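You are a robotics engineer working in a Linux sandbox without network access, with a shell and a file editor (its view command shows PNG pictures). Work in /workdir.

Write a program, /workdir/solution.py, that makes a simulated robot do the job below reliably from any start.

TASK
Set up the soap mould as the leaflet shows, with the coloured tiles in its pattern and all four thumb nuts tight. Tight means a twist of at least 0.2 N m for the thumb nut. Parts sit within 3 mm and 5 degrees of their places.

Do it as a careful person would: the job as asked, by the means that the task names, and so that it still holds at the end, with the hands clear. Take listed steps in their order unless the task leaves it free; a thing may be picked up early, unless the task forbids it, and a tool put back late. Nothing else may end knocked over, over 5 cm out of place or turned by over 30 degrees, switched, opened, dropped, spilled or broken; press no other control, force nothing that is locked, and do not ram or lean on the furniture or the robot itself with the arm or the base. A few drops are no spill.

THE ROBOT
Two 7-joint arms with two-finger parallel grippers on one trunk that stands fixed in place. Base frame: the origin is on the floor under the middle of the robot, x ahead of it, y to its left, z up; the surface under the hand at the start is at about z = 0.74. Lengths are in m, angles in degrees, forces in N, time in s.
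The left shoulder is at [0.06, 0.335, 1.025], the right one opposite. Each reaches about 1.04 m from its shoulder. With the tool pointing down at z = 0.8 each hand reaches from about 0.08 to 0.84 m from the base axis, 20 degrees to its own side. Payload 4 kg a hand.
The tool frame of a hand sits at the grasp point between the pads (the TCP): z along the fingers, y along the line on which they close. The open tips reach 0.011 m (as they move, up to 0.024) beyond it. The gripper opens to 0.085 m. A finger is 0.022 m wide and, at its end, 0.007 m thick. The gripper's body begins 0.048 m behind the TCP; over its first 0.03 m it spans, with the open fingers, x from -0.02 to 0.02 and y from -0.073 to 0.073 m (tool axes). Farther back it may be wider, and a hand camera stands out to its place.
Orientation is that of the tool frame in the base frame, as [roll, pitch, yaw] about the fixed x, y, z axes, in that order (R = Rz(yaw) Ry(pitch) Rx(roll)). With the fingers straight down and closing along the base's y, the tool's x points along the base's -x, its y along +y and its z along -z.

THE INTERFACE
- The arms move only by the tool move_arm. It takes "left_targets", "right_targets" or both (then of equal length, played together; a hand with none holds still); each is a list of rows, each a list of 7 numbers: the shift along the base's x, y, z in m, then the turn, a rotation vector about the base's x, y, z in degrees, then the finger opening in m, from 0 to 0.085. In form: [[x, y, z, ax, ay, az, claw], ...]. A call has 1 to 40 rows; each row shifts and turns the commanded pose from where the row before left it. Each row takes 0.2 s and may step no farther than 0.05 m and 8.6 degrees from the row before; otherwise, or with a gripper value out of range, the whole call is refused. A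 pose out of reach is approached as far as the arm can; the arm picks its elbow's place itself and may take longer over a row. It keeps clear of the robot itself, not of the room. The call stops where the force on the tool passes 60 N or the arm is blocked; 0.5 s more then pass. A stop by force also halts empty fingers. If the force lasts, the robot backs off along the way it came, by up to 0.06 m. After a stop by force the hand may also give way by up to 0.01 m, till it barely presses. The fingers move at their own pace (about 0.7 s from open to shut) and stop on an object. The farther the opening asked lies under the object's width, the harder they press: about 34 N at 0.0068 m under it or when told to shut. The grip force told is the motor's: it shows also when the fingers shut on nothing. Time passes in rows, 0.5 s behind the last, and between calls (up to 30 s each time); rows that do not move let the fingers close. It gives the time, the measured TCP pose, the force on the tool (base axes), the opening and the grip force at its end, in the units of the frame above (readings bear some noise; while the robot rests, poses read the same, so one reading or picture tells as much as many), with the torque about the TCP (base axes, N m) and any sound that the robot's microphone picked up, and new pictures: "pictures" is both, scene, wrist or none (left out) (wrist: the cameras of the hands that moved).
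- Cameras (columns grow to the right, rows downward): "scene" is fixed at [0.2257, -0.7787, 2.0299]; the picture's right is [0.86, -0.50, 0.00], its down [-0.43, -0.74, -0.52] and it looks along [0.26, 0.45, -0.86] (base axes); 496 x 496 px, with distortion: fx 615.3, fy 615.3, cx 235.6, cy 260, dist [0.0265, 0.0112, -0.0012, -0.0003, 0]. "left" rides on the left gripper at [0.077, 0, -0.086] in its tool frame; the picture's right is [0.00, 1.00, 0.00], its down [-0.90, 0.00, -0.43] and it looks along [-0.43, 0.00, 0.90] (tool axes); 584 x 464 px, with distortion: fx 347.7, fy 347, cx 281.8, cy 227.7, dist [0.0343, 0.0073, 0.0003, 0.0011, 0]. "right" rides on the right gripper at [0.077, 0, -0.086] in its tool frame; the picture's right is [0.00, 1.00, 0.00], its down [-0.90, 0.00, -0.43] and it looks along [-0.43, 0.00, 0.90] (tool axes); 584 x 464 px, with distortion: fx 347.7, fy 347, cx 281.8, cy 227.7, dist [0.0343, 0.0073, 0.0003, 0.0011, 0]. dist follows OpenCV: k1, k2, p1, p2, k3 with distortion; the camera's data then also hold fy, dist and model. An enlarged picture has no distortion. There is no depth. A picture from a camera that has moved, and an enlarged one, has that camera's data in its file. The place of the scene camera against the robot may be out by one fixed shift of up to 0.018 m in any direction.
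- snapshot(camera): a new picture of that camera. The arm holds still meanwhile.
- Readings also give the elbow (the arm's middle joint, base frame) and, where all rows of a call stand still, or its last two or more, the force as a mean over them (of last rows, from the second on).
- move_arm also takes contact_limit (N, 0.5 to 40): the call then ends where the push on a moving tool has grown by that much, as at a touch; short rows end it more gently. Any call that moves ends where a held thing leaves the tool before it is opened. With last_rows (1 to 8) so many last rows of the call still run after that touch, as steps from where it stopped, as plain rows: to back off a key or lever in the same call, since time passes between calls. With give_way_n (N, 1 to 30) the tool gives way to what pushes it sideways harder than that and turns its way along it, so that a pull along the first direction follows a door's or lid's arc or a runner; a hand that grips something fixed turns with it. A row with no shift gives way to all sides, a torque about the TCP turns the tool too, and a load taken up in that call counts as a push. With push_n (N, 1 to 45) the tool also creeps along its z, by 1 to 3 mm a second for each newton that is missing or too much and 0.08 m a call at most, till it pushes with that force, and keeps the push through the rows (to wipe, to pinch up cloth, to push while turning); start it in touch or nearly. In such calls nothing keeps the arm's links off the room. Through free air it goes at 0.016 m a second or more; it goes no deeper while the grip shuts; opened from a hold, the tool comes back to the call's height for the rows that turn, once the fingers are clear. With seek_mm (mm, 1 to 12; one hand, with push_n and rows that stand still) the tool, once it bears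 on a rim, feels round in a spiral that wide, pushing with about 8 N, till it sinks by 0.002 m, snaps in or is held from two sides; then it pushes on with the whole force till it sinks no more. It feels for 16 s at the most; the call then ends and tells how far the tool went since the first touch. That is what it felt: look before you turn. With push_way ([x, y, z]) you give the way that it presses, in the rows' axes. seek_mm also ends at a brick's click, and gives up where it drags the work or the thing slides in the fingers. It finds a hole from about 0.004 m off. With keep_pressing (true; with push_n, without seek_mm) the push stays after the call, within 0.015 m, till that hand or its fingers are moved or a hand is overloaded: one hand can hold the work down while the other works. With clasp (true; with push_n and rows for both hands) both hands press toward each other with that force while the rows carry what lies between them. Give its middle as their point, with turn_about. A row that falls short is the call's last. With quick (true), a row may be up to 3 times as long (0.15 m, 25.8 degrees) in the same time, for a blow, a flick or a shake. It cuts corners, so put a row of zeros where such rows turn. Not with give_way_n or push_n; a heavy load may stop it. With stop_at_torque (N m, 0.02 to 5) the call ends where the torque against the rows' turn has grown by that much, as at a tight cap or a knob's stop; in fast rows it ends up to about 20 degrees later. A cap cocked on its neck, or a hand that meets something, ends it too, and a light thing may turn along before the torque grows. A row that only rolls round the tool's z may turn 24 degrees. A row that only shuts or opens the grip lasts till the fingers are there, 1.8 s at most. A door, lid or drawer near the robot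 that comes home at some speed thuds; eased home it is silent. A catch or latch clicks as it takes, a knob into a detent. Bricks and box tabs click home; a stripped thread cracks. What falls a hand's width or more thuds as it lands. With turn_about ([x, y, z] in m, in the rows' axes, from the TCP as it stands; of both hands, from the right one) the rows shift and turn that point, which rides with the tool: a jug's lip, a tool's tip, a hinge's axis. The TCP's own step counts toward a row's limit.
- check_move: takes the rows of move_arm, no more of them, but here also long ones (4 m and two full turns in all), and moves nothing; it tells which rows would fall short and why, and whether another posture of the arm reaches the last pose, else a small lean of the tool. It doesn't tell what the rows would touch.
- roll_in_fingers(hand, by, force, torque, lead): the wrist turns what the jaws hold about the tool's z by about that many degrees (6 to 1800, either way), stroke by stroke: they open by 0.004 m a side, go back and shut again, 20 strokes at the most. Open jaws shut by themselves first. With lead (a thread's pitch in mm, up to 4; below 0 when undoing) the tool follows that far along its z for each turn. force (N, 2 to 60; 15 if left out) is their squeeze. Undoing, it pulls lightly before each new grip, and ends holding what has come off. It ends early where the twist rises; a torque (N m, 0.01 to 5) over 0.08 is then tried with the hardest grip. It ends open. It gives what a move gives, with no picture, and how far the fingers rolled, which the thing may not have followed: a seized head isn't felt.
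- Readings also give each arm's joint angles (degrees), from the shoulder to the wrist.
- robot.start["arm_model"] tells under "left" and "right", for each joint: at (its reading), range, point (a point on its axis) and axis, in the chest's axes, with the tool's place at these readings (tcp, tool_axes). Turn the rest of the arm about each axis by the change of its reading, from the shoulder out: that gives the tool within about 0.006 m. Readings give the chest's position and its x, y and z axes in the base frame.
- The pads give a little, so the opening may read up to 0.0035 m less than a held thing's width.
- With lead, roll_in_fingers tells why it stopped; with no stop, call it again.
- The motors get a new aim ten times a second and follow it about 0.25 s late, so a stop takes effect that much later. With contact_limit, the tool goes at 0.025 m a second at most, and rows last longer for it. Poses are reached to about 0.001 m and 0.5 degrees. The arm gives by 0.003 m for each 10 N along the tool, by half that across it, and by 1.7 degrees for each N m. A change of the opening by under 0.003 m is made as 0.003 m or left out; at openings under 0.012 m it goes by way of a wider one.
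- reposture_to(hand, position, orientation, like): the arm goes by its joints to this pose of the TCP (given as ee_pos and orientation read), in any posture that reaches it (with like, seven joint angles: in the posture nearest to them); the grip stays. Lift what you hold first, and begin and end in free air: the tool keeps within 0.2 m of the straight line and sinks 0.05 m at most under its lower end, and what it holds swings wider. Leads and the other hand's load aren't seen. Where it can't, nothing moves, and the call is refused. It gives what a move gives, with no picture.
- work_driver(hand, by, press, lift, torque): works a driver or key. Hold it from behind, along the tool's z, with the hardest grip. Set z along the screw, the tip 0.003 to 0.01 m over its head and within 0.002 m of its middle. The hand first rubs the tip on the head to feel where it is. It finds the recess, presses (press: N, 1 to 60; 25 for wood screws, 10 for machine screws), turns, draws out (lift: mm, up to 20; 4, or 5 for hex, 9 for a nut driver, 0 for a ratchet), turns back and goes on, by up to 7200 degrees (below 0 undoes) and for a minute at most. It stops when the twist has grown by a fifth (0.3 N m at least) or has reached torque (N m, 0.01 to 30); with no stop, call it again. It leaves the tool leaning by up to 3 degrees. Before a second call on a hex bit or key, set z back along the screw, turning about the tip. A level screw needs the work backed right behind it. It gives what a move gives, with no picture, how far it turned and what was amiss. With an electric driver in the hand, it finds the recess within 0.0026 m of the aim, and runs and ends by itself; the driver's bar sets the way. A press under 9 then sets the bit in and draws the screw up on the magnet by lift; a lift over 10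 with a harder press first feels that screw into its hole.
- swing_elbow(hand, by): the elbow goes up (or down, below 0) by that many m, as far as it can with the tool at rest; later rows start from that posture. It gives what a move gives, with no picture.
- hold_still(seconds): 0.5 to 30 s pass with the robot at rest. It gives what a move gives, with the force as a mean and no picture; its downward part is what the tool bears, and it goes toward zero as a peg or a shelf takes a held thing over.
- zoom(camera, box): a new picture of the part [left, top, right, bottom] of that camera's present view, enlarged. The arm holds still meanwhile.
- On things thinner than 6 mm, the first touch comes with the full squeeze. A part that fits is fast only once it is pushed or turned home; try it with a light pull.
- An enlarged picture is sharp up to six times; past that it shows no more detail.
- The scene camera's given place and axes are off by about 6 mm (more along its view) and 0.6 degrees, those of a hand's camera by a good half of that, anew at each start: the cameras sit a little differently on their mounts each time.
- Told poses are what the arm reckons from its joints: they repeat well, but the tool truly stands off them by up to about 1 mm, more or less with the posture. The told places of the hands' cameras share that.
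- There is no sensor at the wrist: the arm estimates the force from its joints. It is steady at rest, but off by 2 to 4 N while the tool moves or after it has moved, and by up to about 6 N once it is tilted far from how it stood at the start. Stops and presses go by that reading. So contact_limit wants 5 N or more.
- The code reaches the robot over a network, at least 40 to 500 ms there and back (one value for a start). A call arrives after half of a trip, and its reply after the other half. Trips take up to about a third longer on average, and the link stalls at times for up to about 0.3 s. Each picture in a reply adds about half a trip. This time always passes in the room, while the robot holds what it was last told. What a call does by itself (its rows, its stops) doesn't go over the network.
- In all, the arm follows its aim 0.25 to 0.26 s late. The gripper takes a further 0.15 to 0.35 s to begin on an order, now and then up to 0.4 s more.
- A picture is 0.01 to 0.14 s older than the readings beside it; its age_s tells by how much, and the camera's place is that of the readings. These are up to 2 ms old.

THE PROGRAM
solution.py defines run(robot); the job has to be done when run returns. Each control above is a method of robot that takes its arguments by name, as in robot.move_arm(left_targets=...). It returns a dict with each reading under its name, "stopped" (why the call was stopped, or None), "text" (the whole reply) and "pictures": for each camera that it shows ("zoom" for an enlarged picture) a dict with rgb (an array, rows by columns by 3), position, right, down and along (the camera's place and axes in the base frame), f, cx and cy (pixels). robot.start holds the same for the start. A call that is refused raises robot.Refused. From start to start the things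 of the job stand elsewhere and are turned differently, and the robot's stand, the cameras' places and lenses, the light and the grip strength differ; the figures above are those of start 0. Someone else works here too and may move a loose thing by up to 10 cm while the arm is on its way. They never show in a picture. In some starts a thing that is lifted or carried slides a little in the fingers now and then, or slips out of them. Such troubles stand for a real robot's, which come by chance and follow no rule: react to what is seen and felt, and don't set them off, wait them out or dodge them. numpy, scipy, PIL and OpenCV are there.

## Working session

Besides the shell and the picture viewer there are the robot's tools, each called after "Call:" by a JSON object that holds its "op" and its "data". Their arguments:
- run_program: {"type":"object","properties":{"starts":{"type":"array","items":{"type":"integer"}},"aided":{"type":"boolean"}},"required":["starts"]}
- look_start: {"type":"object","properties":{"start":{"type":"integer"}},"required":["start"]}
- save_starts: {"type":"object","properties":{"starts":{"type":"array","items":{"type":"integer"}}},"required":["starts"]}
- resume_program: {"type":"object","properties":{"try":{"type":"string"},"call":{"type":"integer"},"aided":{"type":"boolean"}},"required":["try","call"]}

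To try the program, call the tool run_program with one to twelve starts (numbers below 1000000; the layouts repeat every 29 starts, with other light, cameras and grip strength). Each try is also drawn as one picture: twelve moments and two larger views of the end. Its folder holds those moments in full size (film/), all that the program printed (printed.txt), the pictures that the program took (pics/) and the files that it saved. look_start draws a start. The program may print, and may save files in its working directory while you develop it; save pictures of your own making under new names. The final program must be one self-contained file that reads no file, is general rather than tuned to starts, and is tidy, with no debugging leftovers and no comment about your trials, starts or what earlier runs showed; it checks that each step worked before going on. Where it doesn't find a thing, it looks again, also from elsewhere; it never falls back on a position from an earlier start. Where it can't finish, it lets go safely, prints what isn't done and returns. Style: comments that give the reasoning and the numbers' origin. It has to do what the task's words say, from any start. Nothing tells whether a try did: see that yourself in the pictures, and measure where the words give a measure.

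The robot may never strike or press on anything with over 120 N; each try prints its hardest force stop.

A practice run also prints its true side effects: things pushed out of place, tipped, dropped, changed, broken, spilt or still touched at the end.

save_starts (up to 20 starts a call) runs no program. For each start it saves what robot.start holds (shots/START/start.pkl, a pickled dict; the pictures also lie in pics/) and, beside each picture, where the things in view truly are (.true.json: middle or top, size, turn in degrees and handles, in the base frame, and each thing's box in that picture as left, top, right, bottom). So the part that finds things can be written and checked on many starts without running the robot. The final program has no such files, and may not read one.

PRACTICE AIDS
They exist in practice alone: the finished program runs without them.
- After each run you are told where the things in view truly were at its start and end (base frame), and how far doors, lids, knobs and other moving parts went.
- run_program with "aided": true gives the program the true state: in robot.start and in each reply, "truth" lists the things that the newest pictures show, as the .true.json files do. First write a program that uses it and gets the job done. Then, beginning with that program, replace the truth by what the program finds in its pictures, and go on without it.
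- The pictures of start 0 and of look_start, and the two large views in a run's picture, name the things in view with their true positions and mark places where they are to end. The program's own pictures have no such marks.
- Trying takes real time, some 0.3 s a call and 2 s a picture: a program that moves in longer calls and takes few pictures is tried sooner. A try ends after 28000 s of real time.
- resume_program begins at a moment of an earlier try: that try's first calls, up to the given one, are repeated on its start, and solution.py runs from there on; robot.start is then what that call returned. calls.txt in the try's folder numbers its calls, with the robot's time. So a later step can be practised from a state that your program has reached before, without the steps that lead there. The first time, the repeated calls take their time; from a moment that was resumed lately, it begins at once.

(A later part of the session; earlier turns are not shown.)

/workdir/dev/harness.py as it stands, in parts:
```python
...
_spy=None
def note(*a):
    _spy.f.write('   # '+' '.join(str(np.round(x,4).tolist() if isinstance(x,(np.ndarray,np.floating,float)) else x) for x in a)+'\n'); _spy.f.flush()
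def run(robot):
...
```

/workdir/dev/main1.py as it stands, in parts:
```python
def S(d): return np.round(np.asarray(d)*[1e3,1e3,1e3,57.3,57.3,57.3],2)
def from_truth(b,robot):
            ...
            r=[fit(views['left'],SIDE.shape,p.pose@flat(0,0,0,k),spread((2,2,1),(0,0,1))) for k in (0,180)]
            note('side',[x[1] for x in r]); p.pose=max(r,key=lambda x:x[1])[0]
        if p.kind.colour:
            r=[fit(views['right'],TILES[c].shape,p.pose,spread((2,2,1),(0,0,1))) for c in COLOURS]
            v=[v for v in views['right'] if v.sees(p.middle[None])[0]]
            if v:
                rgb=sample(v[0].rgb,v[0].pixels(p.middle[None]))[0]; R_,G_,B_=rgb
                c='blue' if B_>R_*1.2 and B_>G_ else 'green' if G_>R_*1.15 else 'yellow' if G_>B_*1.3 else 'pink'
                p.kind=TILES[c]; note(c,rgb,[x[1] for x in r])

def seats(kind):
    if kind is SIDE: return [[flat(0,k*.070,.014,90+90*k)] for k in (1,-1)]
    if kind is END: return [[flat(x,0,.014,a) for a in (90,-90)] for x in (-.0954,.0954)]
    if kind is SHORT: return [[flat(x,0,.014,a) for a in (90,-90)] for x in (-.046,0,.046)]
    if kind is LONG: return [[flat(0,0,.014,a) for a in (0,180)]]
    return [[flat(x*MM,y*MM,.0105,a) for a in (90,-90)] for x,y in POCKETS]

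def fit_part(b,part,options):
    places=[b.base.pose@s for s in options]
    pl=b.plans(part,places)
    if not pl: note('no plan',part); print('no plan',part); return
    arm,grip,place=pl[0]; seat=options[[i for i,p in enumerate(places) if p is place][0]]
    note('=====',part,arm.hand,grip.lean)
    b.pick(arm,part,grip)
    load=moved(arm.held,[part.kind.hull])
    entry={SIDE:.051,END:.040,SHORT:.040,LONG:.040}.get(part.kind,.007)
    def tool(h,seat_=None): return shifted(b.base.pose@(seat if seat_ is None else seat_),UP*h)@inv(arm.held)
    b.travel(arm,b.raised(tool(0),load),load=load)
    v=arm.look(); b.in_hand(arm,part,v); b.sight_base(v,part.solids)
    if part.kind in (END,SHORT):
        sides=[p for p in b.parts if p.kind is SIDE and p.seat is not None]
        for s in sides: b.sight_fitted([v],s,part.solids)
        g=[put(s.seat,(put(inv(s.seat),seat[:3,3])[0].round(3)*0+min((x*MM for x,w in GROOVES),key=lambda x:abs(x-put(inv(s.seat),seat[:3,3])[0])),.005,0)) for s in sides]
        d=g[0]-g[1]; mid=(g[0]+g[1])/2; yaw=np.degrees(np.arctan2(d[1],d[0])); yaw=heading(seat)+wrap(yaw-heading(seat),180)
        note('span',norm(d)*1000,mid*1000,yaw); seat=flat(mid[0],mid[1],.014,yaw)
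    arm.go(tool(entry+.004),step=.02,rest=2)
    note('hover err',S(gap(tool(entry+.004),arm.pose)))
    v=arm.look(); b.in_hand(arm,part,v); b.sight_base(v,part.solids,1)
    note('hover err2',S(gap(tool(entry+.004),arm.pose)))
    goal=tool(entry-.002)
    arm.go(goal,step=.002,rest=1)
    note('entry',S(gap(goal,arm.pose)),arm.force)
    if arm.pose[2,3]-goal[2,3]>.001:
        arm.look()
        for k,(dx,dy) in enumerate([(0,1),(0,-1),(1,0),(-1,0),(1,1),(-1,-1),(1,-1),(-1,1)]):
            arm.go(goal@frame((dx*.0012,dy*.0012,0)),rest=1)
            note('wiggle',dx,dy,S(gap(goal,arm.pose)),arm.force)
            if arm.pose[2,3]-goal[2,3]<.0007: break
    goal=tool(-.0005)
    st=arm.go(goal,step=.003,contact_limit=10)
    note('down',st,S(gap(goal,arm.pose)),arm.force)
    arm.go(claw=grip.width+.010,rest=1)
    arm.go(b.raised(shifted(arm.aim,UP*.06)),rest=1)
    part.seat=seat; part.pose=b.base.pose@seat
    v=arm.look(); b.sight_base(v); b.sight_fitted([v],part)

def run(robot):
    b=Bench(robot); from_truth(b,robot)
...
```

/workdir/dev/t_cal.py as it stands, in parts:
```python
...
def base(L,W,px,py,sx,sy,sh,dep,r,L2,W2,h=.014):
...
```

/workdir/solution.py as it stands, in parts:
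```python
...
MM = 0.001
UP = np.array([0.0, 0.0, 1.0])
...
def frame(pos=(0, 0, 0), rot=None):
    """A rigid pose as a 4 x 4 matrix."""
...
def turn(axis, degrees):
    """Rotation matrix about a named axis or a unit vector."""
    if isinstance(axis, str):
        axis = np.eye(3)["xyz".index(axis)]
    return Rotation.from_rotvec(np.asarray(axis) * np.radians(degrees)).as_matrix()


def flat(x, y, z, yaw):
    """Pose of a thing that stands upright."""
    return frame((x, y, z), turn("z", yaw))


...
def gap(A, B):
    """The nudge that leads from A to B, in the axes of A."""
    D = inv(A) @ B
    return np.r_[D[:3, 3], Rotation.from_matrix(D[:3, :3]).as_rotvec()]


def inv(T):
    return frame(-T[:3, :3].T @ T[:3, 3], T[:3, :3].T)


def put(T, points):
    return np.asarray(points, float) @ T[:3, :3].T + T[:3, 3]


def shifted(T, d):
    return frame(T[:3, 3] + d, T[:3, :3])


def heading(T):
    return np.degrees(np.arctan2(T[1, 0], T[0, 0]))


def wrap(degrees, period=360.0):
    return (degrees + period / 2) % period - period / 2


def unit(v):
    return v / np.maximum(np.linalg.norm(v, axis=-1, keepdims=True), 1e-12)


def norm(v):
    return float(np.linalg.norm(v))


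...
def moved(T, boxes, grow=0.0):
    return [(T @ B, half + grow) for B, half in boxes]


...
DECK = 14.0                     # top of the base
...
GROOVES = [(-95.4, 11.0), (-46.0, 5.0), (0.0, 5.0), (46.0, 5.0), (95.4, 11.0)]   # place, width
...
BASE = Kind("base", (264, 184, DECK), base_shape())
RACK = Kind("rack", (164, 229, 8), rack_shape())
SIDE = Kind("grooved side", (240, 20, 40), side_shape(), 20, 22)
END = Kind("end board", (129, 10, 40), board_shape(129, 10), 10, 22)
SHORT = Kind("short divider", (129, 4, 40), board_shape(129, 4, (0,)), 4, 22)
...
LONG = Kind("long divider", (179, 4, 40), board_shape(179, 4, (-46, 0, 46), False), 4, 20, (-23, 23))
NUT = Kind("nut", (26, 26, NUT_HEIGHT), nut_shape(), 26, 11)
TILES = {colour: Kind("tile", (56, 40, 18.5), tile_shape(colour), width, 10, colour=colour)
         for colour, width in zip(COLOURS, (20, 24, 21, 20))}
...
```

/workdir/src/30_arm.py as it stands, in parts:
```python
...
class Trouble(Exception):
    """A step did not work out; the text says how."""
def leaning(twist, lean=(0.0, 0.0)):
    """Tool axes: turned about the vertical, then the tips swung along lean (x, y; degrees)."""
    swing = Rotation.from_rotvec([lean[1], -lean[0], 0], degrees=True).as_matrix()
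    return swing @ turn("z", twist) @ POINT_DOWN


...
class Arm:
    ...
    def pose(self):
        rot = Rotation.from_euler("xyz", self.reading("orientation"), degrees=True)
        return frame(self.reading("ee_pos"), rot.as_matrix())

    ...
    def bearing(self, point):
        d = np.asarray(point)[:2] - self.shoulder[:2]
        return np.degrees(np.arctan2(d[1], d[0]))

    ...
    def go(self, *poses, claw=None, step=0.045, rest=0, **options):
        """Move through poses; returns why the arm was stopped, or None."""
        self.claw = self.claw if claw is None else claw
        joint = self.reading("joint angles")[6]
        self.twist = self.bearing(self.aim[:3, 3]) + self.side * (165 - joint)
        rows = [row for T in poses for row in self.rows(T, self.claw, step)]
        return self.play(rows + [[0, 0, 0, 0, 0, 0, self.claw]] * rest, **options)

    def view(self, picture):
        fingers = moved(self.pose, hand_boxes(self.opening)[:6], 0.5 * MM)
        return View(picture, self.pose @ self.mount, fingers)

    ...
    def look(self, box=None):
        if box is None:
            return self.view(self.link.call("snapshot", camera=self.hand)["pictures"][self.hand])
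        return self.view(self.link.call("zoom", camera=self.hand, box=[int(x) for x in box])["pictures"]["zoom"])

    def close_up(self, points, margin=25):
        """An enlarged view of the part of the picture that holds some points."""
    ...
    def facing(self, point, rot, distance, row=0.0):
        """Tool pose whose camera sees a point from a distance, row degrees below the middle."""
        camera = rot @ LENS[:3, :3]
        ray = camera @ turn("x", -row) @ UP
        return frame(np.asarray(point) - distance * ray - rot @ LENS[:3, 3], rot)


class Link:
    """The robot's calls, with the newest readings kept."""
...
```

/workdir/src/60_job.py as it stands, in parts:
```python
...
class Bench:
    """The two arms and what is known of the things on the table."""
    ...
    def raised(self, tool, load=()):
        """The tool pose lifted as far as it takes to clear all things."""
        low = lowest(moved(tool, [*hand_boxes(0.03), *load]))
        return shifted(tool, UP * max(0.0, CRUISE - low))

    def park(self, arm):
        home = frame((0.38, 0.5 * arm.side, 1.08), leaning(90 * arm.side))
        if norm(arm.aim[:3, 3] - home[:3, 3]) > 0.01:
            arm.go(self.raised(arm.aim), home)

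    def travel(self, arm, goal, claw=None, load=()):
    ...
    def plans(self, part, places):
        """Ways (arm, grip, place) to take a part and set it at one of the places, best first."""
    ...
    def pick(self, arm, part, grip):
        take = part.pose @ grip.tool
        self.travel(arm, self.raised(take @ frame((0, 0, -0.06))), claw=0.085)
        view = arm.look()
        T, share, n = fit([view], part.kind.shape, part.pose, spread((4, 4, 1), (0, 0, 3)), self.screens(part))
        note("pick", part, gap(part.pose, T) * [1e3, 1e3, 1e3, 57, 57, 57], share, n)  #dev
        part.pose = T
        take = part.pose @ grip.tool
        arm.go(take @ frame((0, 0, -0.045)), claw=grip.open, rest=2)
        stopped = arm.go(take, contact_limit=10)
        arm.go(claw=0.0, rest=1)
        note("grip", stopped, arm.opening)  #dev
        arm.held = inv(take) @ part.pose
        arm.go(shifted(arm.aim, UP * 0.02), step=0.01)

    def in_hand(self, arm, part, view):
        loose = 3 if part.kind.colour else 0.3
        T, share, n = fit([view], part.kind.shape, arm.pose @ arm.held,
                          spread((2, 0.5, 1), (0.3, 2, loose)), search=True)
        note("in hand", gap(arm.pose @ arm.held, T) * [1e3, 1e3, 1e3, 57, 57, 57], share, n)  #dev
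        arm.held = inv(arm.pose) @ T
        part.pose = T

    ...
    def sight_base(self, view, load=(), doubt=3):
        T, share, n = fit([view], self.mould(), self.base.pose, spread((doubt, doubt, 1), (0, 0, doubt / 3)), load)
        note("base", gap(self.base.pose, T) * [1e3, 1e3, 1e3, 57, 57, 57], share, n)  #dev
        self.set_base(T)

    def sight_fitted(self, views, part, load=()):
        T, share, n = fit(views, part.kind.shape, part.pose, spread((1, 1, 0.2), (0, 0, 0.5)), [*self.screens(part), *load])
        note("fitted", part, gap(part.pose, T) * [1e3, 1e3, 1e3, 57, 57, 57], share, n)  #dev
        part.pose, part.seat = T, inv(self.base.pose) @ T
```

```bash
cd /workdir && grep '#' runs/010_start0/calls.log | cut -c1-170
```

```text
   # calib 0.9851 [0.6, -0.86, -2.56, -0.13, -0.1, 0.04]
   # calib 0.9963 [2.43, 3.98, 10.87, 0.4, 0.15, 0.13]
   # yellow [219.0, 206.0, 123.8291015625] [0.8885017421602788, 0.9854545454545455, 0.8686131386861314, 0.7934426229508197]
   # blue [99.15039825439453, 141.6875, 193.2187957763672] [0.9502762430939227, 0.8895348837209303, 0.9415204678362573, 0.9896373056994818]
   # green [100.99410247802734, 151.84959411621094, 105.90619659423828] [0.9897610921501706, 0.8836363636363637, 0.9854014598540146, 0.9242902208201893]
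   # pink [205.0, 167.01759338378906, 179.01759338378906] [0.9709090909090909, 0.85546875, 0.96484375, 0.934931506849315]
   # pink [187.125, 151.4062042236328, 162.37109375] [1.0, 0.8396946564885496, 0.9694656488549618, 0.9084967320261438]
   # green [97.88279724121094, 147.0, 100.0] [0.9727891156462585, 0.8623188405797102, 0.9637681159420289, 0.9119496855345912]
   # blue [65.99410247802734, 99.99410247802734, 143.9940948486328] [0.8979591836734694, 0.8686131386861314, 0.8905109489051095, 0.9559748427672956]
   # yellow [183.6562042236328, 169.97850036621094, 82.36329650878906] [0.9302325581395349, 1.0, 0.8907563025210085, 0.8880597014925373]
   # side [0.7261306532663316, 0.9720496894409938]
   # side [0.7183098591549296, 0.9614243323442137]
   # ===== green tile right 0
   # pick green tile [0.2969, 0.229, 0.0409, 0.0, 0.0, -0.1777] 0.9381 113
   # grip None 0.0208
   # in hand [0.0935, 0.0303, 0.1529, -0.001, -0.0208, 0.0894] 0.9545 66
   # base [0.7839, 0.1932, -0.8216, 0.0, 0.0, -0.0182] 0.9852 472
   # hover err [-0.09, -0.17, 0.29, 0.0, -0.02, -0.21]
   # in hand [-0.0324, -0.03, 0.1265, -0.0001, -0.192, -0.1731] 0.9697 66
   # base [-0.5114, 0.6891, 0.5673, 0.0, 0.0, 0.0278] 0.8415 246
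   # hover err2 [0.75, -0.73, 0.73, 0.0, -0.21, -0.01]
   # entry [-0.21, 0.01, 0.03, 0.1, -0.21, -0.01] [0.4, -0.6, 0.4]
   # down None [0.23, 0.11, -2.37, 0.2, -0.31, -0.01] [-2.3, -1.9, 6.5]
   # base [-0.0347, -0.0007, -0.1822, 0.0, 0.0, -0.0281] 0.9738 572
   # fitted green tile [0.441, -0.1071, 0.0276, 0.0, 0.0, -0.0172] 0.9826 115
   # ===== pink tile right 0
   # pick pink tile [0.1979, 0.3812, 0.2866, 0.0, 0.0, -0.2297] 0.9658 117
   # grip None 0.0201
   # in hand [0.1856, -0.055, 0.0962, 0.0011, 0.3201, 0.1199] 0.9355 62
   # base [-0.0041, -0.4556, -0.0642, 0.0, 0.0, 0.1932] 0.948 500
   # hover err [0.47, -0.29, 0.01, 0.1, 0.18, 0.05]
   # in hand [-0.0009, 0.0372, 0.0883, -0.0018, 0.1848, -0.0083] 0.9394 66
   # base [-0.3738, 0.2958, 0.2738, 0.0, 0.0, -0.0532] 0.9088 274
   # hover err2 [0.8, -0.68, 0.2, 0.1, -0.01, 0.01]
   # entry [0.63, -0.53, -0.21, 0.1, -0.11, 0.01] [0.1, 1.4, 1.2]
   # down None [1.06, -0.11, -2.7, 0.2, -0.21, 0.01] [0.0, 0.6, 4.4]
   # base [0.1547, -0.1978, -0.3906, 0.0, 0.0, -0.0563] 0.9526 654
   # fitted pink tile [0.1728, -0.0143, 0.0338, 0.0, 0.0, -0.0458] 1.0 118
   # ===== pink tile right 0
   # pick pink tile [0.1579, -0.1697, 0.0384, 0.0, 0.0, 0.1657] 0.9741 116
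   # grip None 0.0201
   # in hand [-0.0657, 0.0134, -0.2166, -0.0053, 0.3159, 0.3369] 0.9394 66
   # base [0.2671, 0.3558, 0.457, 0.0, 0.0, -0.1119] 0.8967 455
   # hover err [1.15, 0.1, -0.63, 0.09, 0.18, 0.21]
   # in hand [-0.0031, 0.0148, -0.1205, -0.0169, 0.136, 0.0448] 0.9394 66
   # base [-0.0873, 0.371, 0.1365, 0.0, 0.0, 0.1039] 0.9328 134
   # hover err2 [1.47, 0.05, -0.37, 0.07, 0.05, 0.27]
   # entry [1.7, 0.2, -0.07, 0.07, 0.05, 0.27] [-0.5, 1.7, 0.3]
   # down None [1.04, 0.36, -2.28, 0.07, -0.05, 0.27] [-1.4, 0.3, 1.9]
   # base [0.0368, -0.2572, -0.0208, 0.0, 0.0, -0.018] 0.9309 593
   # fitted pink tile [0.5311, -0.1926, 0.0154, 0.0, 0.0, -0.0418] 0.9832 119
   # ===== green tile right 36
   # pick green tile [-0.1244, 0.0352, -0.0369, 0.0, 0.0, 0.3153] 1.0 110
   # grip None 0.0208
   # in hand [-0.9878, 0.007, -0.0375, 0.0044, -0.3967, 0.0154] 0.8529 34
   # base [-0.3272, -0.8153, 0.0884, 0.0, 0.0, 0.0929] 0.995 202
   # hover err [1.04, -0.13, -0.36, -0.12, 0.3, 0.18]
   # in hand [-0.0154, -0.0376, 0.0534, 0.005, -0.4848, -0.0051] 0.8824 34
   # base [-0.2138, 0.4895, 0.4613, 0.0, 0.0, 0.0206] 0.9016 193
   # hover err2 [0.88, -0.3, 0.15, -0.13, 0.79, 0.2]
   # entry [1.33, -0.23, -0.27, 0.13, -0.01, 0.12] [0.0, -2.0, 1.3]
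   # down None [2.57, 0.26, -1.84, 0.13, -0.01, 0.12] [0.5, -0.7, 6.9]
   # base [0.0993, -0.4622, -0.5185, 0.0, 0.0, -0.0863] 0.9845 323
   # fitted green tile [0.3482, -0.1798, 0.0246, 0.0, 0.0, -0.0296] 1.0 62
   # ===== grooved side left 0
   # pick grooved side [-1.3427, 0.3167, -0.3413, 0.0, 0.0, -0.0209] 0.9851 134
   # grip None 0.0201
   # in hand [-1.0135, 0.0661, -0.2258, -0.0184, 0.3285, -0.0313] 0.9286 42
   # base [0.973, 0.1508, 1.1622, 0.0, 0.0, -0.3132] 0.9481 675
   # hover err [0.1, -0.61, -0.12, -0.02, 0.17, 0.08]
   # in hand [-0.1165, 0.003, -0.0308, -0.0027, 0.1636, -0.0075] 0.9286 42
   # base [-0.2137, 0.0377, 0.3456, 0.0, 0.0, -0.0008] 0.9405 639
   # hover err2 [-0.11, -0.65, 0.26, -0.02, 0.01, 0.09]
   # entry [-0.15, -0.84, -0.04, -0.02, -0.09, 0.09] [0.9, 0.6, -0.2]
   # down None [0.3, -0.64, 0.66, -0.02, -0.09, 0.09] [0.5, 0.6, -0.4]
   # base [0.1153, -0.4855, -0.7724, 0.0, 0.0, 0.0045] 0.9357 793
   # fitted grooved side [0.6395, 0.1434, -0.0175, 0.0, 0.0, -0.0592] 0.9773 88
   # ===== grooved side left 0
   # pick grooved side [-0.3614, 0.5911, -0.107, 0.0, 0.0, 0.0241] 0.9855 138
   # grip None 0.0201
   # in hand [0.075, -0.0121, -0.1373, 0.0029, -0.3057, 0.0105] 0.9 40
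   # base [0.1045, 0.4517, -0.4569, 0.0, 0.0, 0.0209] 0.927 808
   # hover err [0.06, -0.95, -0.79, -0.1, -0.01, 0.27]
   # in hand [-0.1674, -0.0036, 0.0086, -0.0011, 0.1938, 0.0308] 1.0 40
   # base [0.2507, 0.0778, 0.0592, 0.0, 0.0, -0.017] 0.9541 741
   # hover err2 [0.31, -1.03, -0.74, -0.1, 0.19, 0.22]
   # entry [0.71, -0.61, -0.14, -0.2, 0.19, 0.12] [0.2, 0.9, -1.3]
   # down None [0.81, -0.22, -0.94, -0.1, 0.09, 0.22] [1.3, 0.4, 0.5]
   # base [-0.0683, -0.0747, 0.336, 0.0, 0.0, -0.0459] 0.9369 919
   # fitted grooved side [-0.3713, -0.1909, 0.0156, 0.0, 0.0, -0.1354] 0.9529 85
   # ===== end board left 12
   # pick end board [0.1811, 0.1595, -0.0654, 0.0, 0.0, -0.3285] 1.0 71
   # grip None 0.0099
   # in hand [0.6805, -0.0588, -0.1438, 0.0147, 0.1017, 0.0196] 0.9333 30
   # base [-0.9763, -0.7666, -0.3984, 0.0, 0.0, 0.0379] 0.9327 921
   # fitted grooved side [0.1169, 0.0958, -0.0421, 0.0, 0.0, 0.2508] 0.9222 167
   # fitted grooved side [0.2152, -0.045, 0.0054, 0.0, 0.0, -0.0221] 0.8846 26
   # span 129.4144 [-95.8406, -0.2663, 13.9807] -89.7356
   # hover err [0.13, -0.54, -0.79, -0.1, 0.0, 0.38]
   # in hand [-0.3636, 0.03, -0.1342, -0.0074, -0.5325, 0.0218] 0.7 30
   # base [-0.0082, -0.1255, 0.1391, 0.0, 0.0, -0.0207] 0.9264 774
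   # hover err2 [0.93, -0.49, -0.38, -0.08, -0.53, 0.34]
   # entry [0.31, -1.13, -1.13, -0.18, -0.03, -0.14] [1.0, -1.1, -0.2]
   # wiggle 0 1 [0.01, -0.12, -1.5, -0.08, -0.03, -0.14] [1.4, -1.1, -0.7]
   # wiggle 0 -1 [0.77, -1.83, -1.54, -0.18, -0.13, -0.14] [0.3, 0.0, -0.1]
   # wiggle 1 0 [1.06, -0.78, -1.27, -0.18, -0.03, -0.14] [1.5, -0.4, -1.6]
   # wiggle -1 0 [-1.13, -0.5, -1.04, -0.18, 0.07, -0.14] [0.8, -0.7, -0.9]
   # wiggle 1 1 [1.06, 0.26, -1.58, -0.08, -0.03, -0.14] [0.7, 0.5, -1.2]
   # wiggle -1 -1 [-0.77, -1.79, -1.67, -0.28, -0.03, -0.14] [-1.4, -0.4, 0.7]
   # wiggle 1 -1 [1.34, -1.97, -1.41, -0.18, -0.13, -0.14] [-0.7, 1.0, 0.3]
   # wiggle -1 1 [-0.96, 0.69, -1.0, -0.18, -0.03, -0.14] [0.7, -0.6, -1.0]
   # down None [0.13, -0.65, -1.68, -0.18, -0.03, -0.14] [0.5, 0.7, 0.1]
   # base [-0.3976, 0.1361, 0.6729, 0.0, 0.0, -0.1563] 0.9239 907
   # fitted end board [-0.3819, -0.3696, -0.0019, 0.0, 0.0, 0.1018] 1.0 48
   # ===== end board left 0
   # pick end board [-0.9993, 0.1765, -0.0392, 0.0, 0.0, 0.2139] 0.9861 72
   # grip None 0.0099
   # in hand [1.9041, 0.0753, -0.2343, -0.019, 1.7815, 0.0133] 0.8125 32
   # base [-0.0243, -0.3223, 0.3284, 0.0, 0.0, 0.2561] 0.9376 882
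   # fitted grooved side [-0.2675, -0.2759, -0.029, 0.0, 0.0, -0.3817] 0.9333 90
   # fitted grooved side [0.4067, -0.0747, -0.0371, 0.0, 0.0, 0.1042] 0.9294 85
   # span 130.1235 [95.2738, -0.3409, 13.9477] 90.3356
   # hover err [-1.2, -1.41, -1.54, -0.12, -0.09, 0.15]
   # in hand [0.368, 0.0062, -0.1934, -0.0018, -0.3681, 0.003] 0.9062 32
   # base [-0.0383, 0.2578, 0.026, 0.0, 0.0, 0.0273] 0.9455 716
   # hover err2 [-1.43, -1.38, -1.29, -0.13, 0.28, 0.18]
   # entry [-0.79, -1.52, -3.58, -0.02, -0.42, 0.18] [1.1, 0.1, 4.4]
   # wiggle 0 1 [-0.82, -1.2, -3.58, 0.07, -0.32, 0.28] [2.1, -0.5, 4.3]
   # wiggle 0 -1 [-0.66, -1.85, -3.28, -0.12, -0.52, -0.02] [-0.2, 0.7, 4.5]
   # wiggle 1 0 [-0.45, -1.8, -3.07, -0.02, -0.62, 0.08] [0.6, 1.2, 4.4]
   # wiggle -1 0 [-0.98, -1.47, -3.48, 0.07, -0.22, 0.28] [1.5, -1.2, 3.5]
   # wiggle 1 1 [-0.83, -1.2, -3.18, 0.07, -0.42, 0.28] [2.6, 0.5, 3.0]
   # wiggle -1 -1 [-1.77, -2.63, -3.1, -0.12, -0.32, 0.08] [-0.5, -0.8, 3.6]
   # wiggle 1 -1 [-1.38, -2.72, -2.99, -0.02, -0.42, 0.08] [0.8, 0.9, 2.2]
   # wiggle -1 1 [-1.77, -1.29, -3.3, 0.17, -0.32, 0.38] [2.6, -0.8, 2.6]
   # down stopped in row 9 (left hand): the force on the tool changed by as much as was asked; the commanded pose now lies on the row's line, as far along as the tool got
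   # base [0.4315, -0.0038, 0.1345, 0.0, 0.0, 0.1449] 0.8913 1058
   # fitted end board [0.3644, 0.3144, 0.0027, 0.0, 0.0, 0.2033] 0.7969 64
   # ===== short divider left 0
   # pick short divider [-0.6379, -0.1474, -0.0511, 0.0, 0.0, -0.1227] 0.9766 128
   # grip None 0.004
   # in hand [-0.2823, -0.014, 0.0921, 0.0036, 0.1755, 0.0117] 1.0 30
   # base [0.0258, 0.1817, -1.107, 0.0, 0.0, -0.1828] 0.8778 1097
   # fitted grooved side [0.0963, -0.3392, -0.0366, 0.0, 0.0, 0.2428] 0.9174 121
   # fitted grooved side [-0.1869, -1.1478, 0.0109, 0.0, 0.0, -0.0217] 0.6667 102
   # span 131.7356 [-46.2558, -0.5323, 13.9348] 90.2825
   # hover err [-1.9, 0.79, 0.38, 0.2, -0.18, -0.31]
   # in hand [-0.0284, -0.0025, 0.0913, 0.0007, 0.0788, 0.0072] 1.0 30
   # base [0.1432, -0.1355, 0.1717, 0.0, 0.0, -0.1132] 0.9378 900
   # hover err2 [-1.82, 0.65, 0.45, 0.21, -0.26, -0.43]
   # entry [-1.85, 0.04, -2.05, 0.1, -0.26, -0.23] [-0.6, -0.7, 4.8]
   # wiggle 0 1 [-1.88, 0.36, -2.15, 0.2, -0.16, -0.03] [0.8, -1.5, 4.2]
   # wiggle 0 -1 [-1.81, -0.68, -2.25, 0.1, -0.26, -0.23] [-0.8, -0.9, 4.3]
   # wiggle 1 0 [-1.59, -0.63, -2.15, 0.1, -0.36, -0.23] [-0.2, 0.1, 4.1]
   # wiggle -1 0 [-2.06, -0.42, -2.35, 0.2, -0.16, -0.13] [-0.1, -1.7, 4.0]
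   # wiggle 1 1 [-1.23, 0.52, -2.14, 0.2, -0.36, -0.03] [1.3, -0.6, 4.7]
   # wiggle -1 -1 [-2.29, -0.98, -2.45, 0.11, -0.16, -0.23] [-1.4, -1.3, 4.8]
   # wiggle 1 -1 [-1.51, -1.58, -1.95, 0.1, -0.36, -0.23] [-0.5, 0.3, 4.5]
   # wiggle -1 1 [-2.9, 0.39, -1.95, 0.2, -0.16, -0.03] [0.8, -1.8, 3.7]
   # down stopped in row 10 (left hand): the force on the tool changed by as much as was asked; the commanded pose now lies on the row's line, as far along as the tool go
   # base [0.228, -0.085, -0.3833, 0.0, 0.0, 0.0476] 0.8675 1411
   # fitted short divider [-0.4699, -0.8738, 0.0069, 0.0, 0.0, 0.2797] 0.8707 116
   # ===== short divider left 0
   # pick short divider [-0.2819, 1.8903, -0.0576, 0.0, 0.0, 0.3596] 0.9899 99
   # grip None 0.004
   # in hand [0.6296, -0.0204, 0.0461, 0.0052, 0.2165, -0.0293] 0.8333 30
   # base [-0.6986, 0.1195, 0.0312, 0.0, 0.0, 0.0284] 0.7808 1095
   # fitted grooved side [-0.0173, -0.0109, 0.0003, 0.0, 0.0, -0.0068] 0.973 148
   # fitted grooved side [0.165, -0.0772, -0.0028, 0.0, 0.0, 0.1166] 0.8372 43
   # span 131.9277 [-0.1701, -0.5745, 13.9336] 90.342
   # hover err [-2.5, 1.33, -0.37, 0.1, -0.02, 0.25]
   # in hand [0.0372, -0.0189, 0.0369, 0.0047, -0.0857, -0.0092] 0.9 30
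   # base [0.1055, 0.1704, 0.5457, 0.0, 0.0, -0.0164] 0.7153 885
   # hover err2 [-2.7, 1.25, 0.15, 0.11, 0.07, 0.25]
   # entry [-2.24, 0.53, -2.35, 0.21, -0.23, -0.35] [0.5, 0.7, 2.8]
   # wiggle 0 1 [-2.17, 0.82, -2.35, 0.31, -0.33, -0.25] [1.8, 1.0, 2.7]
   # wiggle 0 -1 [-2.06, -0.03, -2.25, 0.11, -0.33, -0.45] [-0.2, 1.4, 3.1]
   # wiggle 1 0 [-1.96, -0.05, -2.15, 0.21, -0.43, -0.45] [0.4, 1.7, 3.0]
   # wiggle -1 0 [-2.41, 0.26, -2.35, 0.31, -0.13, -0.25] [0.8, -0.1, 2.9]
   # wiggle 1 1 [-1.66, 0.81, -2.15, 0.31, -0.33, -0.35] [1.9, 1.5, 2.4]
   # wiggle -1 -1 [-2.97, -0.43, -2.25, 0.21, -0.23, -0.25] [-0.1, -0.4, 2.2]
   # wiggle 1 -1 [-2.1, -0.63, -2.05, 0.21, -0.43, -0.35] [0.2, 1.2, 2.2]
   # wiggle -1 1 [-2.83, 1.07, -2.05, 0.41, -0.23, -0.25] [1.5, -0.3, 2.3]
   # down stopped in row 9 (left hand): the force on the tool changed by as much as was asked; the commanded pose now lies on the row's line, as far along as the tool got
   # base [0.3016, 0.0149, -0.3841, 0.0, 0.0, 0.0327] 0.7987 1411
   # fitted short divider [-0.3863, -0.331, 0.0037, 0.0, 0.0, 0.3007] 0.8644 118
   # ===== short divider left 0
   # pick short divider [-2.8804, -0.1868, 0.0488, 0.0, 0.0, 0.3034] 0.8538 130
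   # grip None 0.004
   # in hand [2.7181, -0.0352, 0.0186, 0.0089, 0.3734, 0.0167] 0.9688 32
   # base [-0.2622, -0.0874, -0.109, 0.0, 0.0, -0.0077] 0.6885 1008
   # fitted grooved side [-0.0972, -0.0421, -0.019, 0.0, 0.0, -0.0532] 0.9732 112
   # fitted grooved side [0.3201, -0.0011, -0.0192, 0.0, 0.0, -0.1542] 0.8525 61
   # span 132.0575 [46.0429, -0.6022, 13.9145] 90.4462
   # hover err [-1.97, -0.27, 0.09, -0.09, -0.18, 0.22]
   # in hand [1.5596, 0.0057, -0.1806, -0.0014, 0.977, 0.0116] 0.9444 36
   # base [-0.4972, 0.0696, 0.9652, 0.0, 0.0, 0.0587] 0.6407 835
   # hover err2 [0.16, 0.21, 1.17, -0.1, -1.16, 0.27]
   # entry [0.06, 0.25, -2.63, -0.4, -0.16, 0.27] [0.2, -1.2, 4.4]
   # wiggle 0 1 [0.12, 0.55, -2.63, -0.2, -0.06, 0.47] [1.8, -2.0, 4.1]
   # wiggle 0 -1 [0.51, 0.05, -2.12, 0.0, -0.06, 0.27] [0.2, -1.4, 3.2]
   # wiggle 1 0 [0.75, 0.2, -1.91, 0.0, -0.16, 0.27] [0.8, -0.7, 3.3]
   # wiggle -1 0 [0.6, 0.44, -2.12, 0.1, 0.14, 0.37] [0.7, -2.8, 3.0]
   # wiggle 1 1 [0.74, 0.61, -1.91, 0.2, -0.06, 0.37] [2.0, -1.3, 2.7]
   # wiggle -1 -1 [0.6, 0.44, -2.12, 0.0, 0.14, 0.27] [-0.3, -3.3, 3.2]
   # wiggle 1 -1 [0.8, -0.02, -1.81, -0.1, -0.06, 0.17] [-0.3, -0.9, 3.0]
   # wiggle -1 1 [0.55, 0.65, -2.12, 0.19, 0.24, 0.47] [1.7, -3.0, 1.9]
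   # down stopped in row 11 (left hand): the force on the tool changed by as much as was asked; the commanded pose now lies on the row's line, as far along as the tool go
   # base [1.1204, -0.269, -0.7448, 0.0, 0.0, 0.0204] 0.6311 1217
   # fitted short divider [0.1021, -0.5187, 0.0034, 0.0, 0.0, 0.0041] 0.9167 84
   # ===== long divider left 0
   # pick long divider [0.9712, -0.2539, 0.2473, 0.0, 0.0, 0.2704] 1.0 90
   # grip None 0.004
   # in hand [0.0, 0.0198, 0.0013, -0.005, -0.0679, 0.0281] 1.0 38
   # base [3.5195, 3.7123, -0.4263, 0.0, 0.0, 0.9759] 0.3847 928
   # hover err [0.43, -0.27, 0.91, -0.1, -0.07, 0.22]
   # in hand [0.0, 0.0309, -0.0239, -0.0077, -0.1415, 0.0075] 1.0 38
   # base [1.4246, 0.828, 0.7924, 0.0, 0.0, 0.1003] 0.48 775
   # hover err2 [1.96, -1.1, 1.68, -0.09, -0.21, 0.32]
   # entry [1.37, -0.05, 0.27, -0.09, 0.19, -0.18] [5.0, 1.0, 0.3]
   # down stopped in row 6 (left hand): the force on the tool changed by as much as was asked; the commanded pose now lies on the row's line, as far along as the tool got
   # base [0.6499, 3.3881, 1.0801, 0.0, 0.0, 1.0551] 0.5921 1243
   # fitted long divider [0.0075, -0.6729, -0.0001, 0.0, 0.0, 0.7035] 0.77 100
   # real time 520.7763
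```

View /workdir/runs/010_start0/film.png

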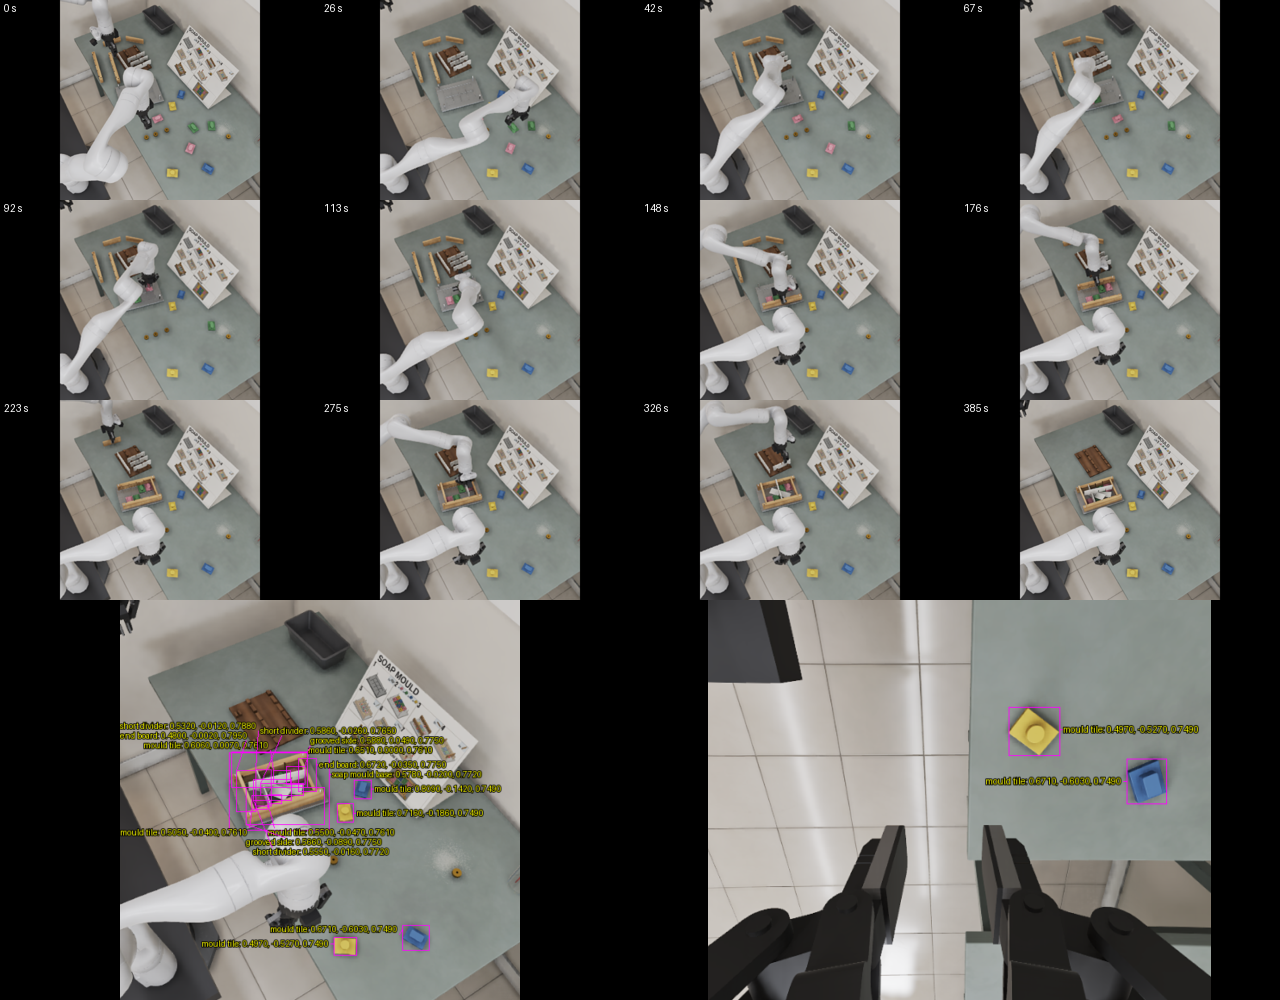

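```bash
cd /workdir
cat >> dev/harness.py <<'E'
class _P(_pickle.Pickler):
    def persistent_id(s,o):
        if isinstance(o,Kind): return ('k',o.name,o.colour)
        if isinstance(o,Link): return ('l',)
def checkpoint(b):
    with open(f'state{_spy.n:04d}.pkl','wb') as f: _P(f).dump(b)
    note('checkpoint',_spy.n)
def restore(robot,path):
    link=Link(robot)
    class U(_pickle.Unpickler):
        def persistent_load(s,p):
            if p[0]=='l': return link
            return TILES[p[2]] if p[2] else [k for k in (BASE,RACK,SIDE,END,SHORT,LONG,NUT) if k.name==p[1]][0]
        def find_class(s,m,n):
            g=globals()
            return g[n] if n in g and isinstance(g[n],type) and not m.startswith(('numpy','scipy')) else super().find_class(m,n)
    return U(open(path,'rb')).load()
E
python - <<'E'
s=open('/workdir/dev/harness.py').read()
s=s.replace('''        if isinstance(o,Link): return ('l',)
''','''        if isinstance(o,Link): return ('l',)
        if isinstance(o,type) and globals().get(o.__name__) is o and o.__name__ in ('Bench','Arm','Part','View','Grip','Shape','Job','Leaflet','Sight'): return ('c',o.__name__)
''').replace('''            if p[0]=='l': return link
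''','''            if p[0]=='l': return link
            if p[0]=='c': return globals()[p[1]]
''')
a=s.index('        def find_class'); b=s.index('    return U(')
s=s[:a]+s[b:]
open('/workdir/dev/harness.py','w').write(s)
s=open('/workdir/src/30_arm.py').read()
s=s.replace('''    def view(self, picture):''','''    def ease_onto(self, T, rise=0.008, within=(0.2 * MM, 0.12)):
        """Come down onto a pose closely; returns the commanded pose that brought the tool there.

        Friction leaves the joints some 0.4 mm and 0.25 degrees behind their aim, but by the
        same amount whenever they come the same way. So the last stretch is repeated with the
        miss taken off. A slight turn on the way keeps the last joint moving one way as well."""
        aim = T
        for _ in range(5):
            above = frame(aim[:3, 3] + UP * rise, turn("z", 1.2) @ aim[:3, :3])
            if self.go(above, shifted(aim, UP * rise / 3), aim, step=0.02, rest=1):
                raise Trouble("the hand met something on its way down")
            spin = Rotation.from_matrix(T[:3, :3] @ self.pose[:3, :3].T)
            miss = T[:3, 3] - self.pose[:3, 3]
            note("ease", miss * 1e3, spin.as_rotvec(degrees=True))  #dev
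            if norm(miss * (1, 1, 0.5)) < within[0] and norm(spin.as_rotvec(degrees=True) * (0.5, 0.5, 1)) < within[1]:
                break
            aim = frame(aim[:3, 3] + miss, spin.as_matrix() @ aim[:3, :3])
        return self.aim

    def view(self, picture):''')
open('/workdir/src/30_arm.py','w').write(s)
s=open('/workdir/dev/main1.py').read()
a=s.index('def fit_part')
s=s[:a]+'''def fit_part(b,part,options):
    places=[b.base.pose@s for s in options]
    pl=b.plans(part,places)
    if not pl: note('no plan',part); print('no plan',part); return
    arm,grip,place=pl[0]; seat=options[[i for i,p in enumerate(places) if p is place][0]]
    note('=====',part,arm.hand,grip.lean)
    b.pick(arm,part,grip)
    load=moved(arm.held,[part.kind.hull])
    entry={SIDE:.0505,END:.040,SHORT:.040,LONG:.040}.get(part.kind,.0035)
    def tool(h): return shifted(b.base.pose@seat,UP*h)@inv(arm.held)
    b.travel(arm,b.raised(tool(0),load),load=load)
    v=arm.look(); b.in_hand(arm,part,v); b.sight_base(v,part.solids)
    if part.kind in (END,SHORT):
        sides=[p for p in b.parts if p.kind is SIDE and p.seat is not None]
        g=[put(s.seat,(min((x*MM for x,w in GROOVES),key=lambda x:abs(x-put(inv(s.seat),seat[:3,3])[0])),.005,0)) for s in sides]
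        d=g[0]-g[1]; mid=(g[0]+g[1])/2; yaw=np.degrees(np.arctan2(d[1],d[0])); yaw=heading(seat)+wrap(yaw-heading(seat),180)
        note('span',norm(d)*1000,mid*1000,yaw); seat=flat(mid[0],mid[1],DECK*MM,yaw)
    arm.go(tool(entry+.005),step=.02,rest=1)
    v=arm.look(); b.in_hand(arm,part,v); b.sight_base(v,part.solids,1)
    hover=tool(entry+.002)
    aim=arm.ease_onto(hover)
    if part.kind in (END,SHORT): arm.close_up(put(part.pose,[(x,y,z) for x in (np.sign(arm.held[0,0])*.05,np.sign(arm.held[0,0])*.08) for y in(-.012,.012) for z in (0,.04)]))
    goal=shifted(hover,-UP*.0055); aim=shifted(aim,-UP*.0055)
    arm.go(aim,step=.0015,rest=1)
    note('entry',S(gap(goal,arm.pose)),arm.force)
    inside=lambda: arm.pose[2,3]-goal[2,3]<.001
    if not inside():
        arm.look()
        for k,(dx,dy) in enumerate([(0,1),(0,-1),(1,0),(-1,0),(1,1),(1,-1),(-1,-1),(-1,1)]):
            arm.go(aim@frame((dx*.0015,dy*.002,0)),step=.001,rest=1)
            note('wiggle',dx,dy,S(gap(goal,arm.pose)),arm.force)
            if inside(): break
        else:
            note('FAILED'); arm.go(shifted(aim,UP*.03)); v=arm.look(); b.in_hand(arm,part,v); raise Trouble('stuck')
    for h in ([.022,.018,.004] if part.kind is LONG else [.004] if entry>.02 else [])+[.0005,-.001,-.0025]:
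        goal2=tool(h); st=arm.go(shifted(aim,UP*(goal2[2,3]-goal[2,3])),step=.004,contact_limit=10)
        note('down',h,(st or '')[:20],S(gap(goal2,arm.pose)),arm.force)
    if part.kind in (SIDE,END):
        out=unit((b.base.pose@seat)[:3,3]*[1,1,0]-b.base.pose[:3,3]*[1,1,0])
        arm.go(shifted(arm.aim,UP*.002+out*.0018),step=.001,rest=1); note('out',S(gap(tool(0),arm.pose)),arm.force)
    arm.go(claw=grip.width+.010,rest=1)
    arm.go(b.raised(shifted(arm.aim,UP*.06)),rest=1)
    part.seat=seat; part.pose=b.base.pose@seat
    v=arm.look(); b.sight_base(v); b.sight_fitted([v],part)
    checkpoint(b)

def measure_sides(b,arm):
    sides=[p for p in b.parts if p.kind is SIDE and p.seat is not None]
    for tw in (0,90):
        c=put(b.base.pose,(0,0,.054)); mid=arm.bearing(c)+165*arm.side
        t=heading(b.base.pose)+tw; t=mid+wrap(t-mid,180)
        b.travel(arm,arm.facing(c,leaning(t),.22 if tw else .27,-8),claw=.085); v=arm.look()
        for k in range(2):
            b.sight_base(v,doubt=1)
            for s in sides: b.sight_fitted([v],s)
        note('seats',[S(gap(flat(0,k*.07,.014,90+90*k),s.seat)).tolist() for s,k in zip(sides,(1,-1))])

def run(robot):
    b=Bench(robot); from_truth(b,robot); checkpoint(b)
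    tiles=[p for p in b.parts if p.kind.colour]
    for p,o in list(zip(tiles,seats(None)))[2:5]: fit_part(b,p,o)
    for kind in (SIDE,END,SHORT,LONG):
        if kind in(END,SHORT): measure_sides(b,b.arms[0]); checkpoint(b)
        for p,o in zip([p for p in b.parts if p.kind is kind],seats(kind)): fit_part(b,p,o)
    for a in b.arms: b.park(a)
'''
s=s.replace("flat(x*MM,y*MM,.0105,a)","flat(x*MM,y*MM,.011,a)").replace("note(c,rgb,[x[1] for x in r])","pass")
open('/workdir/dev/main1.py','w').write(s)
s=open('/workdir/src/60_job.py').read()
s=s.replace("gap(part.pose, T) * [1e3, 1e3, 1e3, 57, 57, 57]","S(gap(part.pose, T))").replace("gap(arm.pose @ arm.held, T) * [1e3, 1e3, 1e3, 57, 57, 57]","S(gap(arm.pose @ arm.held, T))").replace("gap(self.base.pose, T) * [1e3, 1e3, 1e3, 57, 57, 57]","S(gap(self.base.pose, T))")
s=s.replace("arm.held = inv(take) @ part.pose","arm.held = inv(take) @ part.pose\n        note('take err', S(gap(take, arm.pose)))  #dev")
s=s.replace("        stopped = arm.go(take, contact_limit=10)","        stopped = arm.go(shifted(take, arm.aim[:3, 3] - arm.pose[:3, 3]), contact_limit=10)")
open('/workdir/src/60_job.py','w').write(s)
s=open('/workdir/dev/harness.py').read().replace("np.round(x,4).tolist()","np.round(x,2 if np.abs(x).max()>1.2 or np.size(x)==3 else 4).tolist()")
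open('/workdir/dev/harness.py','w').write(s)
E
dev/mk dev/main1.py
```

```text
(no output)
```

Call:
{"op": "run_program", "data": {"starts": [0], "aided": true}}

```text
start 0: the program crashed; ended at 63 s after 38 calls; force stops 0; side effects: sm tile2 is still touched; picture: runs/011_start0/film.png
truly, at the start (base frame, m): soap mould base middle [0.583, -0.012, 0.772], turned 167.0 degrees; mould tile middle [0.497, -0.527, 0.749], turned 55.0 degrees; mould tile middle [0.671, -0.603, 0.749], turned -153.0 degrees; mould tile middle [0.742, -0.368, 0.749], turned -177.0 degrees; mould tile middle [0.656, -0.463, 0.749], turned -55.0 degrees; mould tile middle [0.594, -0.214, 0.749], turned -95.0 degrees; mould tile middle [0.84, -0.412, 0.749], turned -33.0 degrees; mould tile middle [0.809, -0.142, 0.749], turned 132.0 degrees; mould tile middle [0.716, -0.186, 0.749], turned 157.0 degrees; grooved side middle [0.539, 0.249, 0.76], turned -102.0 degrees; grooved side middle [0.447, 0.309, 0.76], turned -102.0 degrees; end board middle [0.773, 0.401, 0.76], turned 45.0 degrees; end board middle [0.628, 0.467, 0.76], turned -97.0 degrees; short divider middle [0.704, 0.25, 0.768], turned 0.0 degrees; short divider middle [0.704, 0.208, 0.768], turned 0.0 degrees; short divider middle [0.704, 0.166, 0.768], turned 0.0 degrees
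truly, at the end (base frame, m): soap mould base middle [0.583, -0.012, 0.772], turned 167.0 degrees; mould tile middle [0.497, -0.527, 0.749], turned 55.0 degrees; mould tile middle [0.671, -0.603, 0.749], turned -153.0 degrees; mould tile middle [0.553, -0.037, 0.79], turned 167.0 degrees; mould tile middle [0.656, -0.463, 0.749], turned -55.0 degrees; mould tile middle [0.594, -0.214, 0.749], turned -95.0 degrees; mould tile middle [0.84, -0.412, 0.749], turned -33.0 degrees; mould tile middle [0.809, -0.142, 0.749], turned 132.0 degrees; mould tile middle [0.716, -0.186, 0.749], turned 157.0 degrees; grooved side middle [0.539, 0.249, 0.76], turned -102.0 degrees; grooved side middle [0.447, 0.309, 0.76], turned -102.0 degrees; end board middle [0.773, 0.401, 0.76], turned 45.0 degrees; end board middle [0.628, 0.467, 0.76], turned -97.0 degrees; short divider middle [0.704, 0.25, 0.768], turned 0.0 degrees; short divider middle [0.704, 0.208, 0.768], turned 0.0 degrees; short divider middle [0.704, 0.166, 0.768], turned 0.0 degrees
Traceback (most recent call last):
  File "solution.py", line 985, in run
    try: _run(_spy)
         ~~~~^^^^^^
  File "solution.py", line 950, in run
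    for p,o in list(zip(tiles,seats(None)))[2:5]: fit_part(b,p,o)
                                                  ~~~~~~~~^^^^^^^
  File "solution.py", line 923, in fit_part
    note('FAILED'); arm.go(shifted(aim,UP*.03)); v=arm.look(); b.in_hand(arm,part,v); raise Trouble('stuck')
                                                                                      ^^^^^^^^^^^^^^^^^^^^^^
<run_path>.Trouble: stuck
```

```bash
cd /workdir && grep '#' runs/011_start0/calls.log | tail -24| cut -c1-170
```

```text
   # pick green tile [0.31, 0.23, 0.13, 0.0, 0.0, -0.27] 1.0 113
   # grip None 0.0208
   # take err [0.28, 0.47, 0.09, 0.0, 0.0, 0.13]
   # in hand [0.48, -0.0, 0.04, -0.0, 0.03, 0.18] 0.9692 65
   # base [0.41, 0.59, -1.12, 0.0, 0.0, -0.07] 0.9936 470
   # in hand [-0.2, -0.0, 0.09, -0.01, 0.11, -0.06] 0.9545 66
   # base [0.07, 0.16, 0.64, 0.0, 0.0, -0.02] 0.8452 239
   # ease [-0.08, -0.45, 0.75] [-0.17, -0.08, 0.09]
   # ease [0.32, 0.35, -0.15] [-0.07, -0.1, -0.31]
   # ease [0.02, 0.35, 0.05] [0.09, 0.17, 0.39]
   # ease [-0.18, -0.05, -0.35] [0.2, -0.27, -0.01]
   # ease [0.42, -0.75, 0.05] [0.04, 0.39, -0.11]
   # entry [0.67, -0.39, -1.65, -0.29, 0.15, -0.11] [-1.9, 0.0, 5.3]
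   # wiggle 0 1 [1.17, 0.83, -1.55, -0.19, 0.15, -0.11] [-0.7, 0.9, 3.1]
   # wiggle 0 -1 [1.02, -0.67, -1.75, -0.39, 0.25, -0.11] [2.0, -1.6, 2.8]
   # wiggle 1 0 [1.18, -0.41, -1.65, -0.09, 0.15, -0.11] [-1.1, -2.9, 4.6]
   # wiggle -1 0 [0.38, 0.09, -1.65, -0.19, 0.25, -0.11] [0.1, 2.2, 3.7]
   # wiggle 1 1 [0.78, 0.92, -1.65, -0.09, 0.15, -0.11] [-4.8, -2.9, 6.2]
   # wiggle 1 -1 [1.01, -0.26, -1.75, -0.29, 0.15, -0.01] [0.3, -0.6, 3.5]
   # wiggle -1 -1 [0.04, -0.45, -1.75, -0.39, 0.25, -0.11] [2.5, 1.9, 2.3]
   # wiggle -1 1 [0.2, 0.65, -1.55, -0.09, 0.25, -0.11] [-3.2, 0.1, 2.2]
   # FAILED
   # in hand [0.07, -0.03, 0.01, 0.0, 0.11, -0.05] 0.9697 66
   # real time 71.07
```

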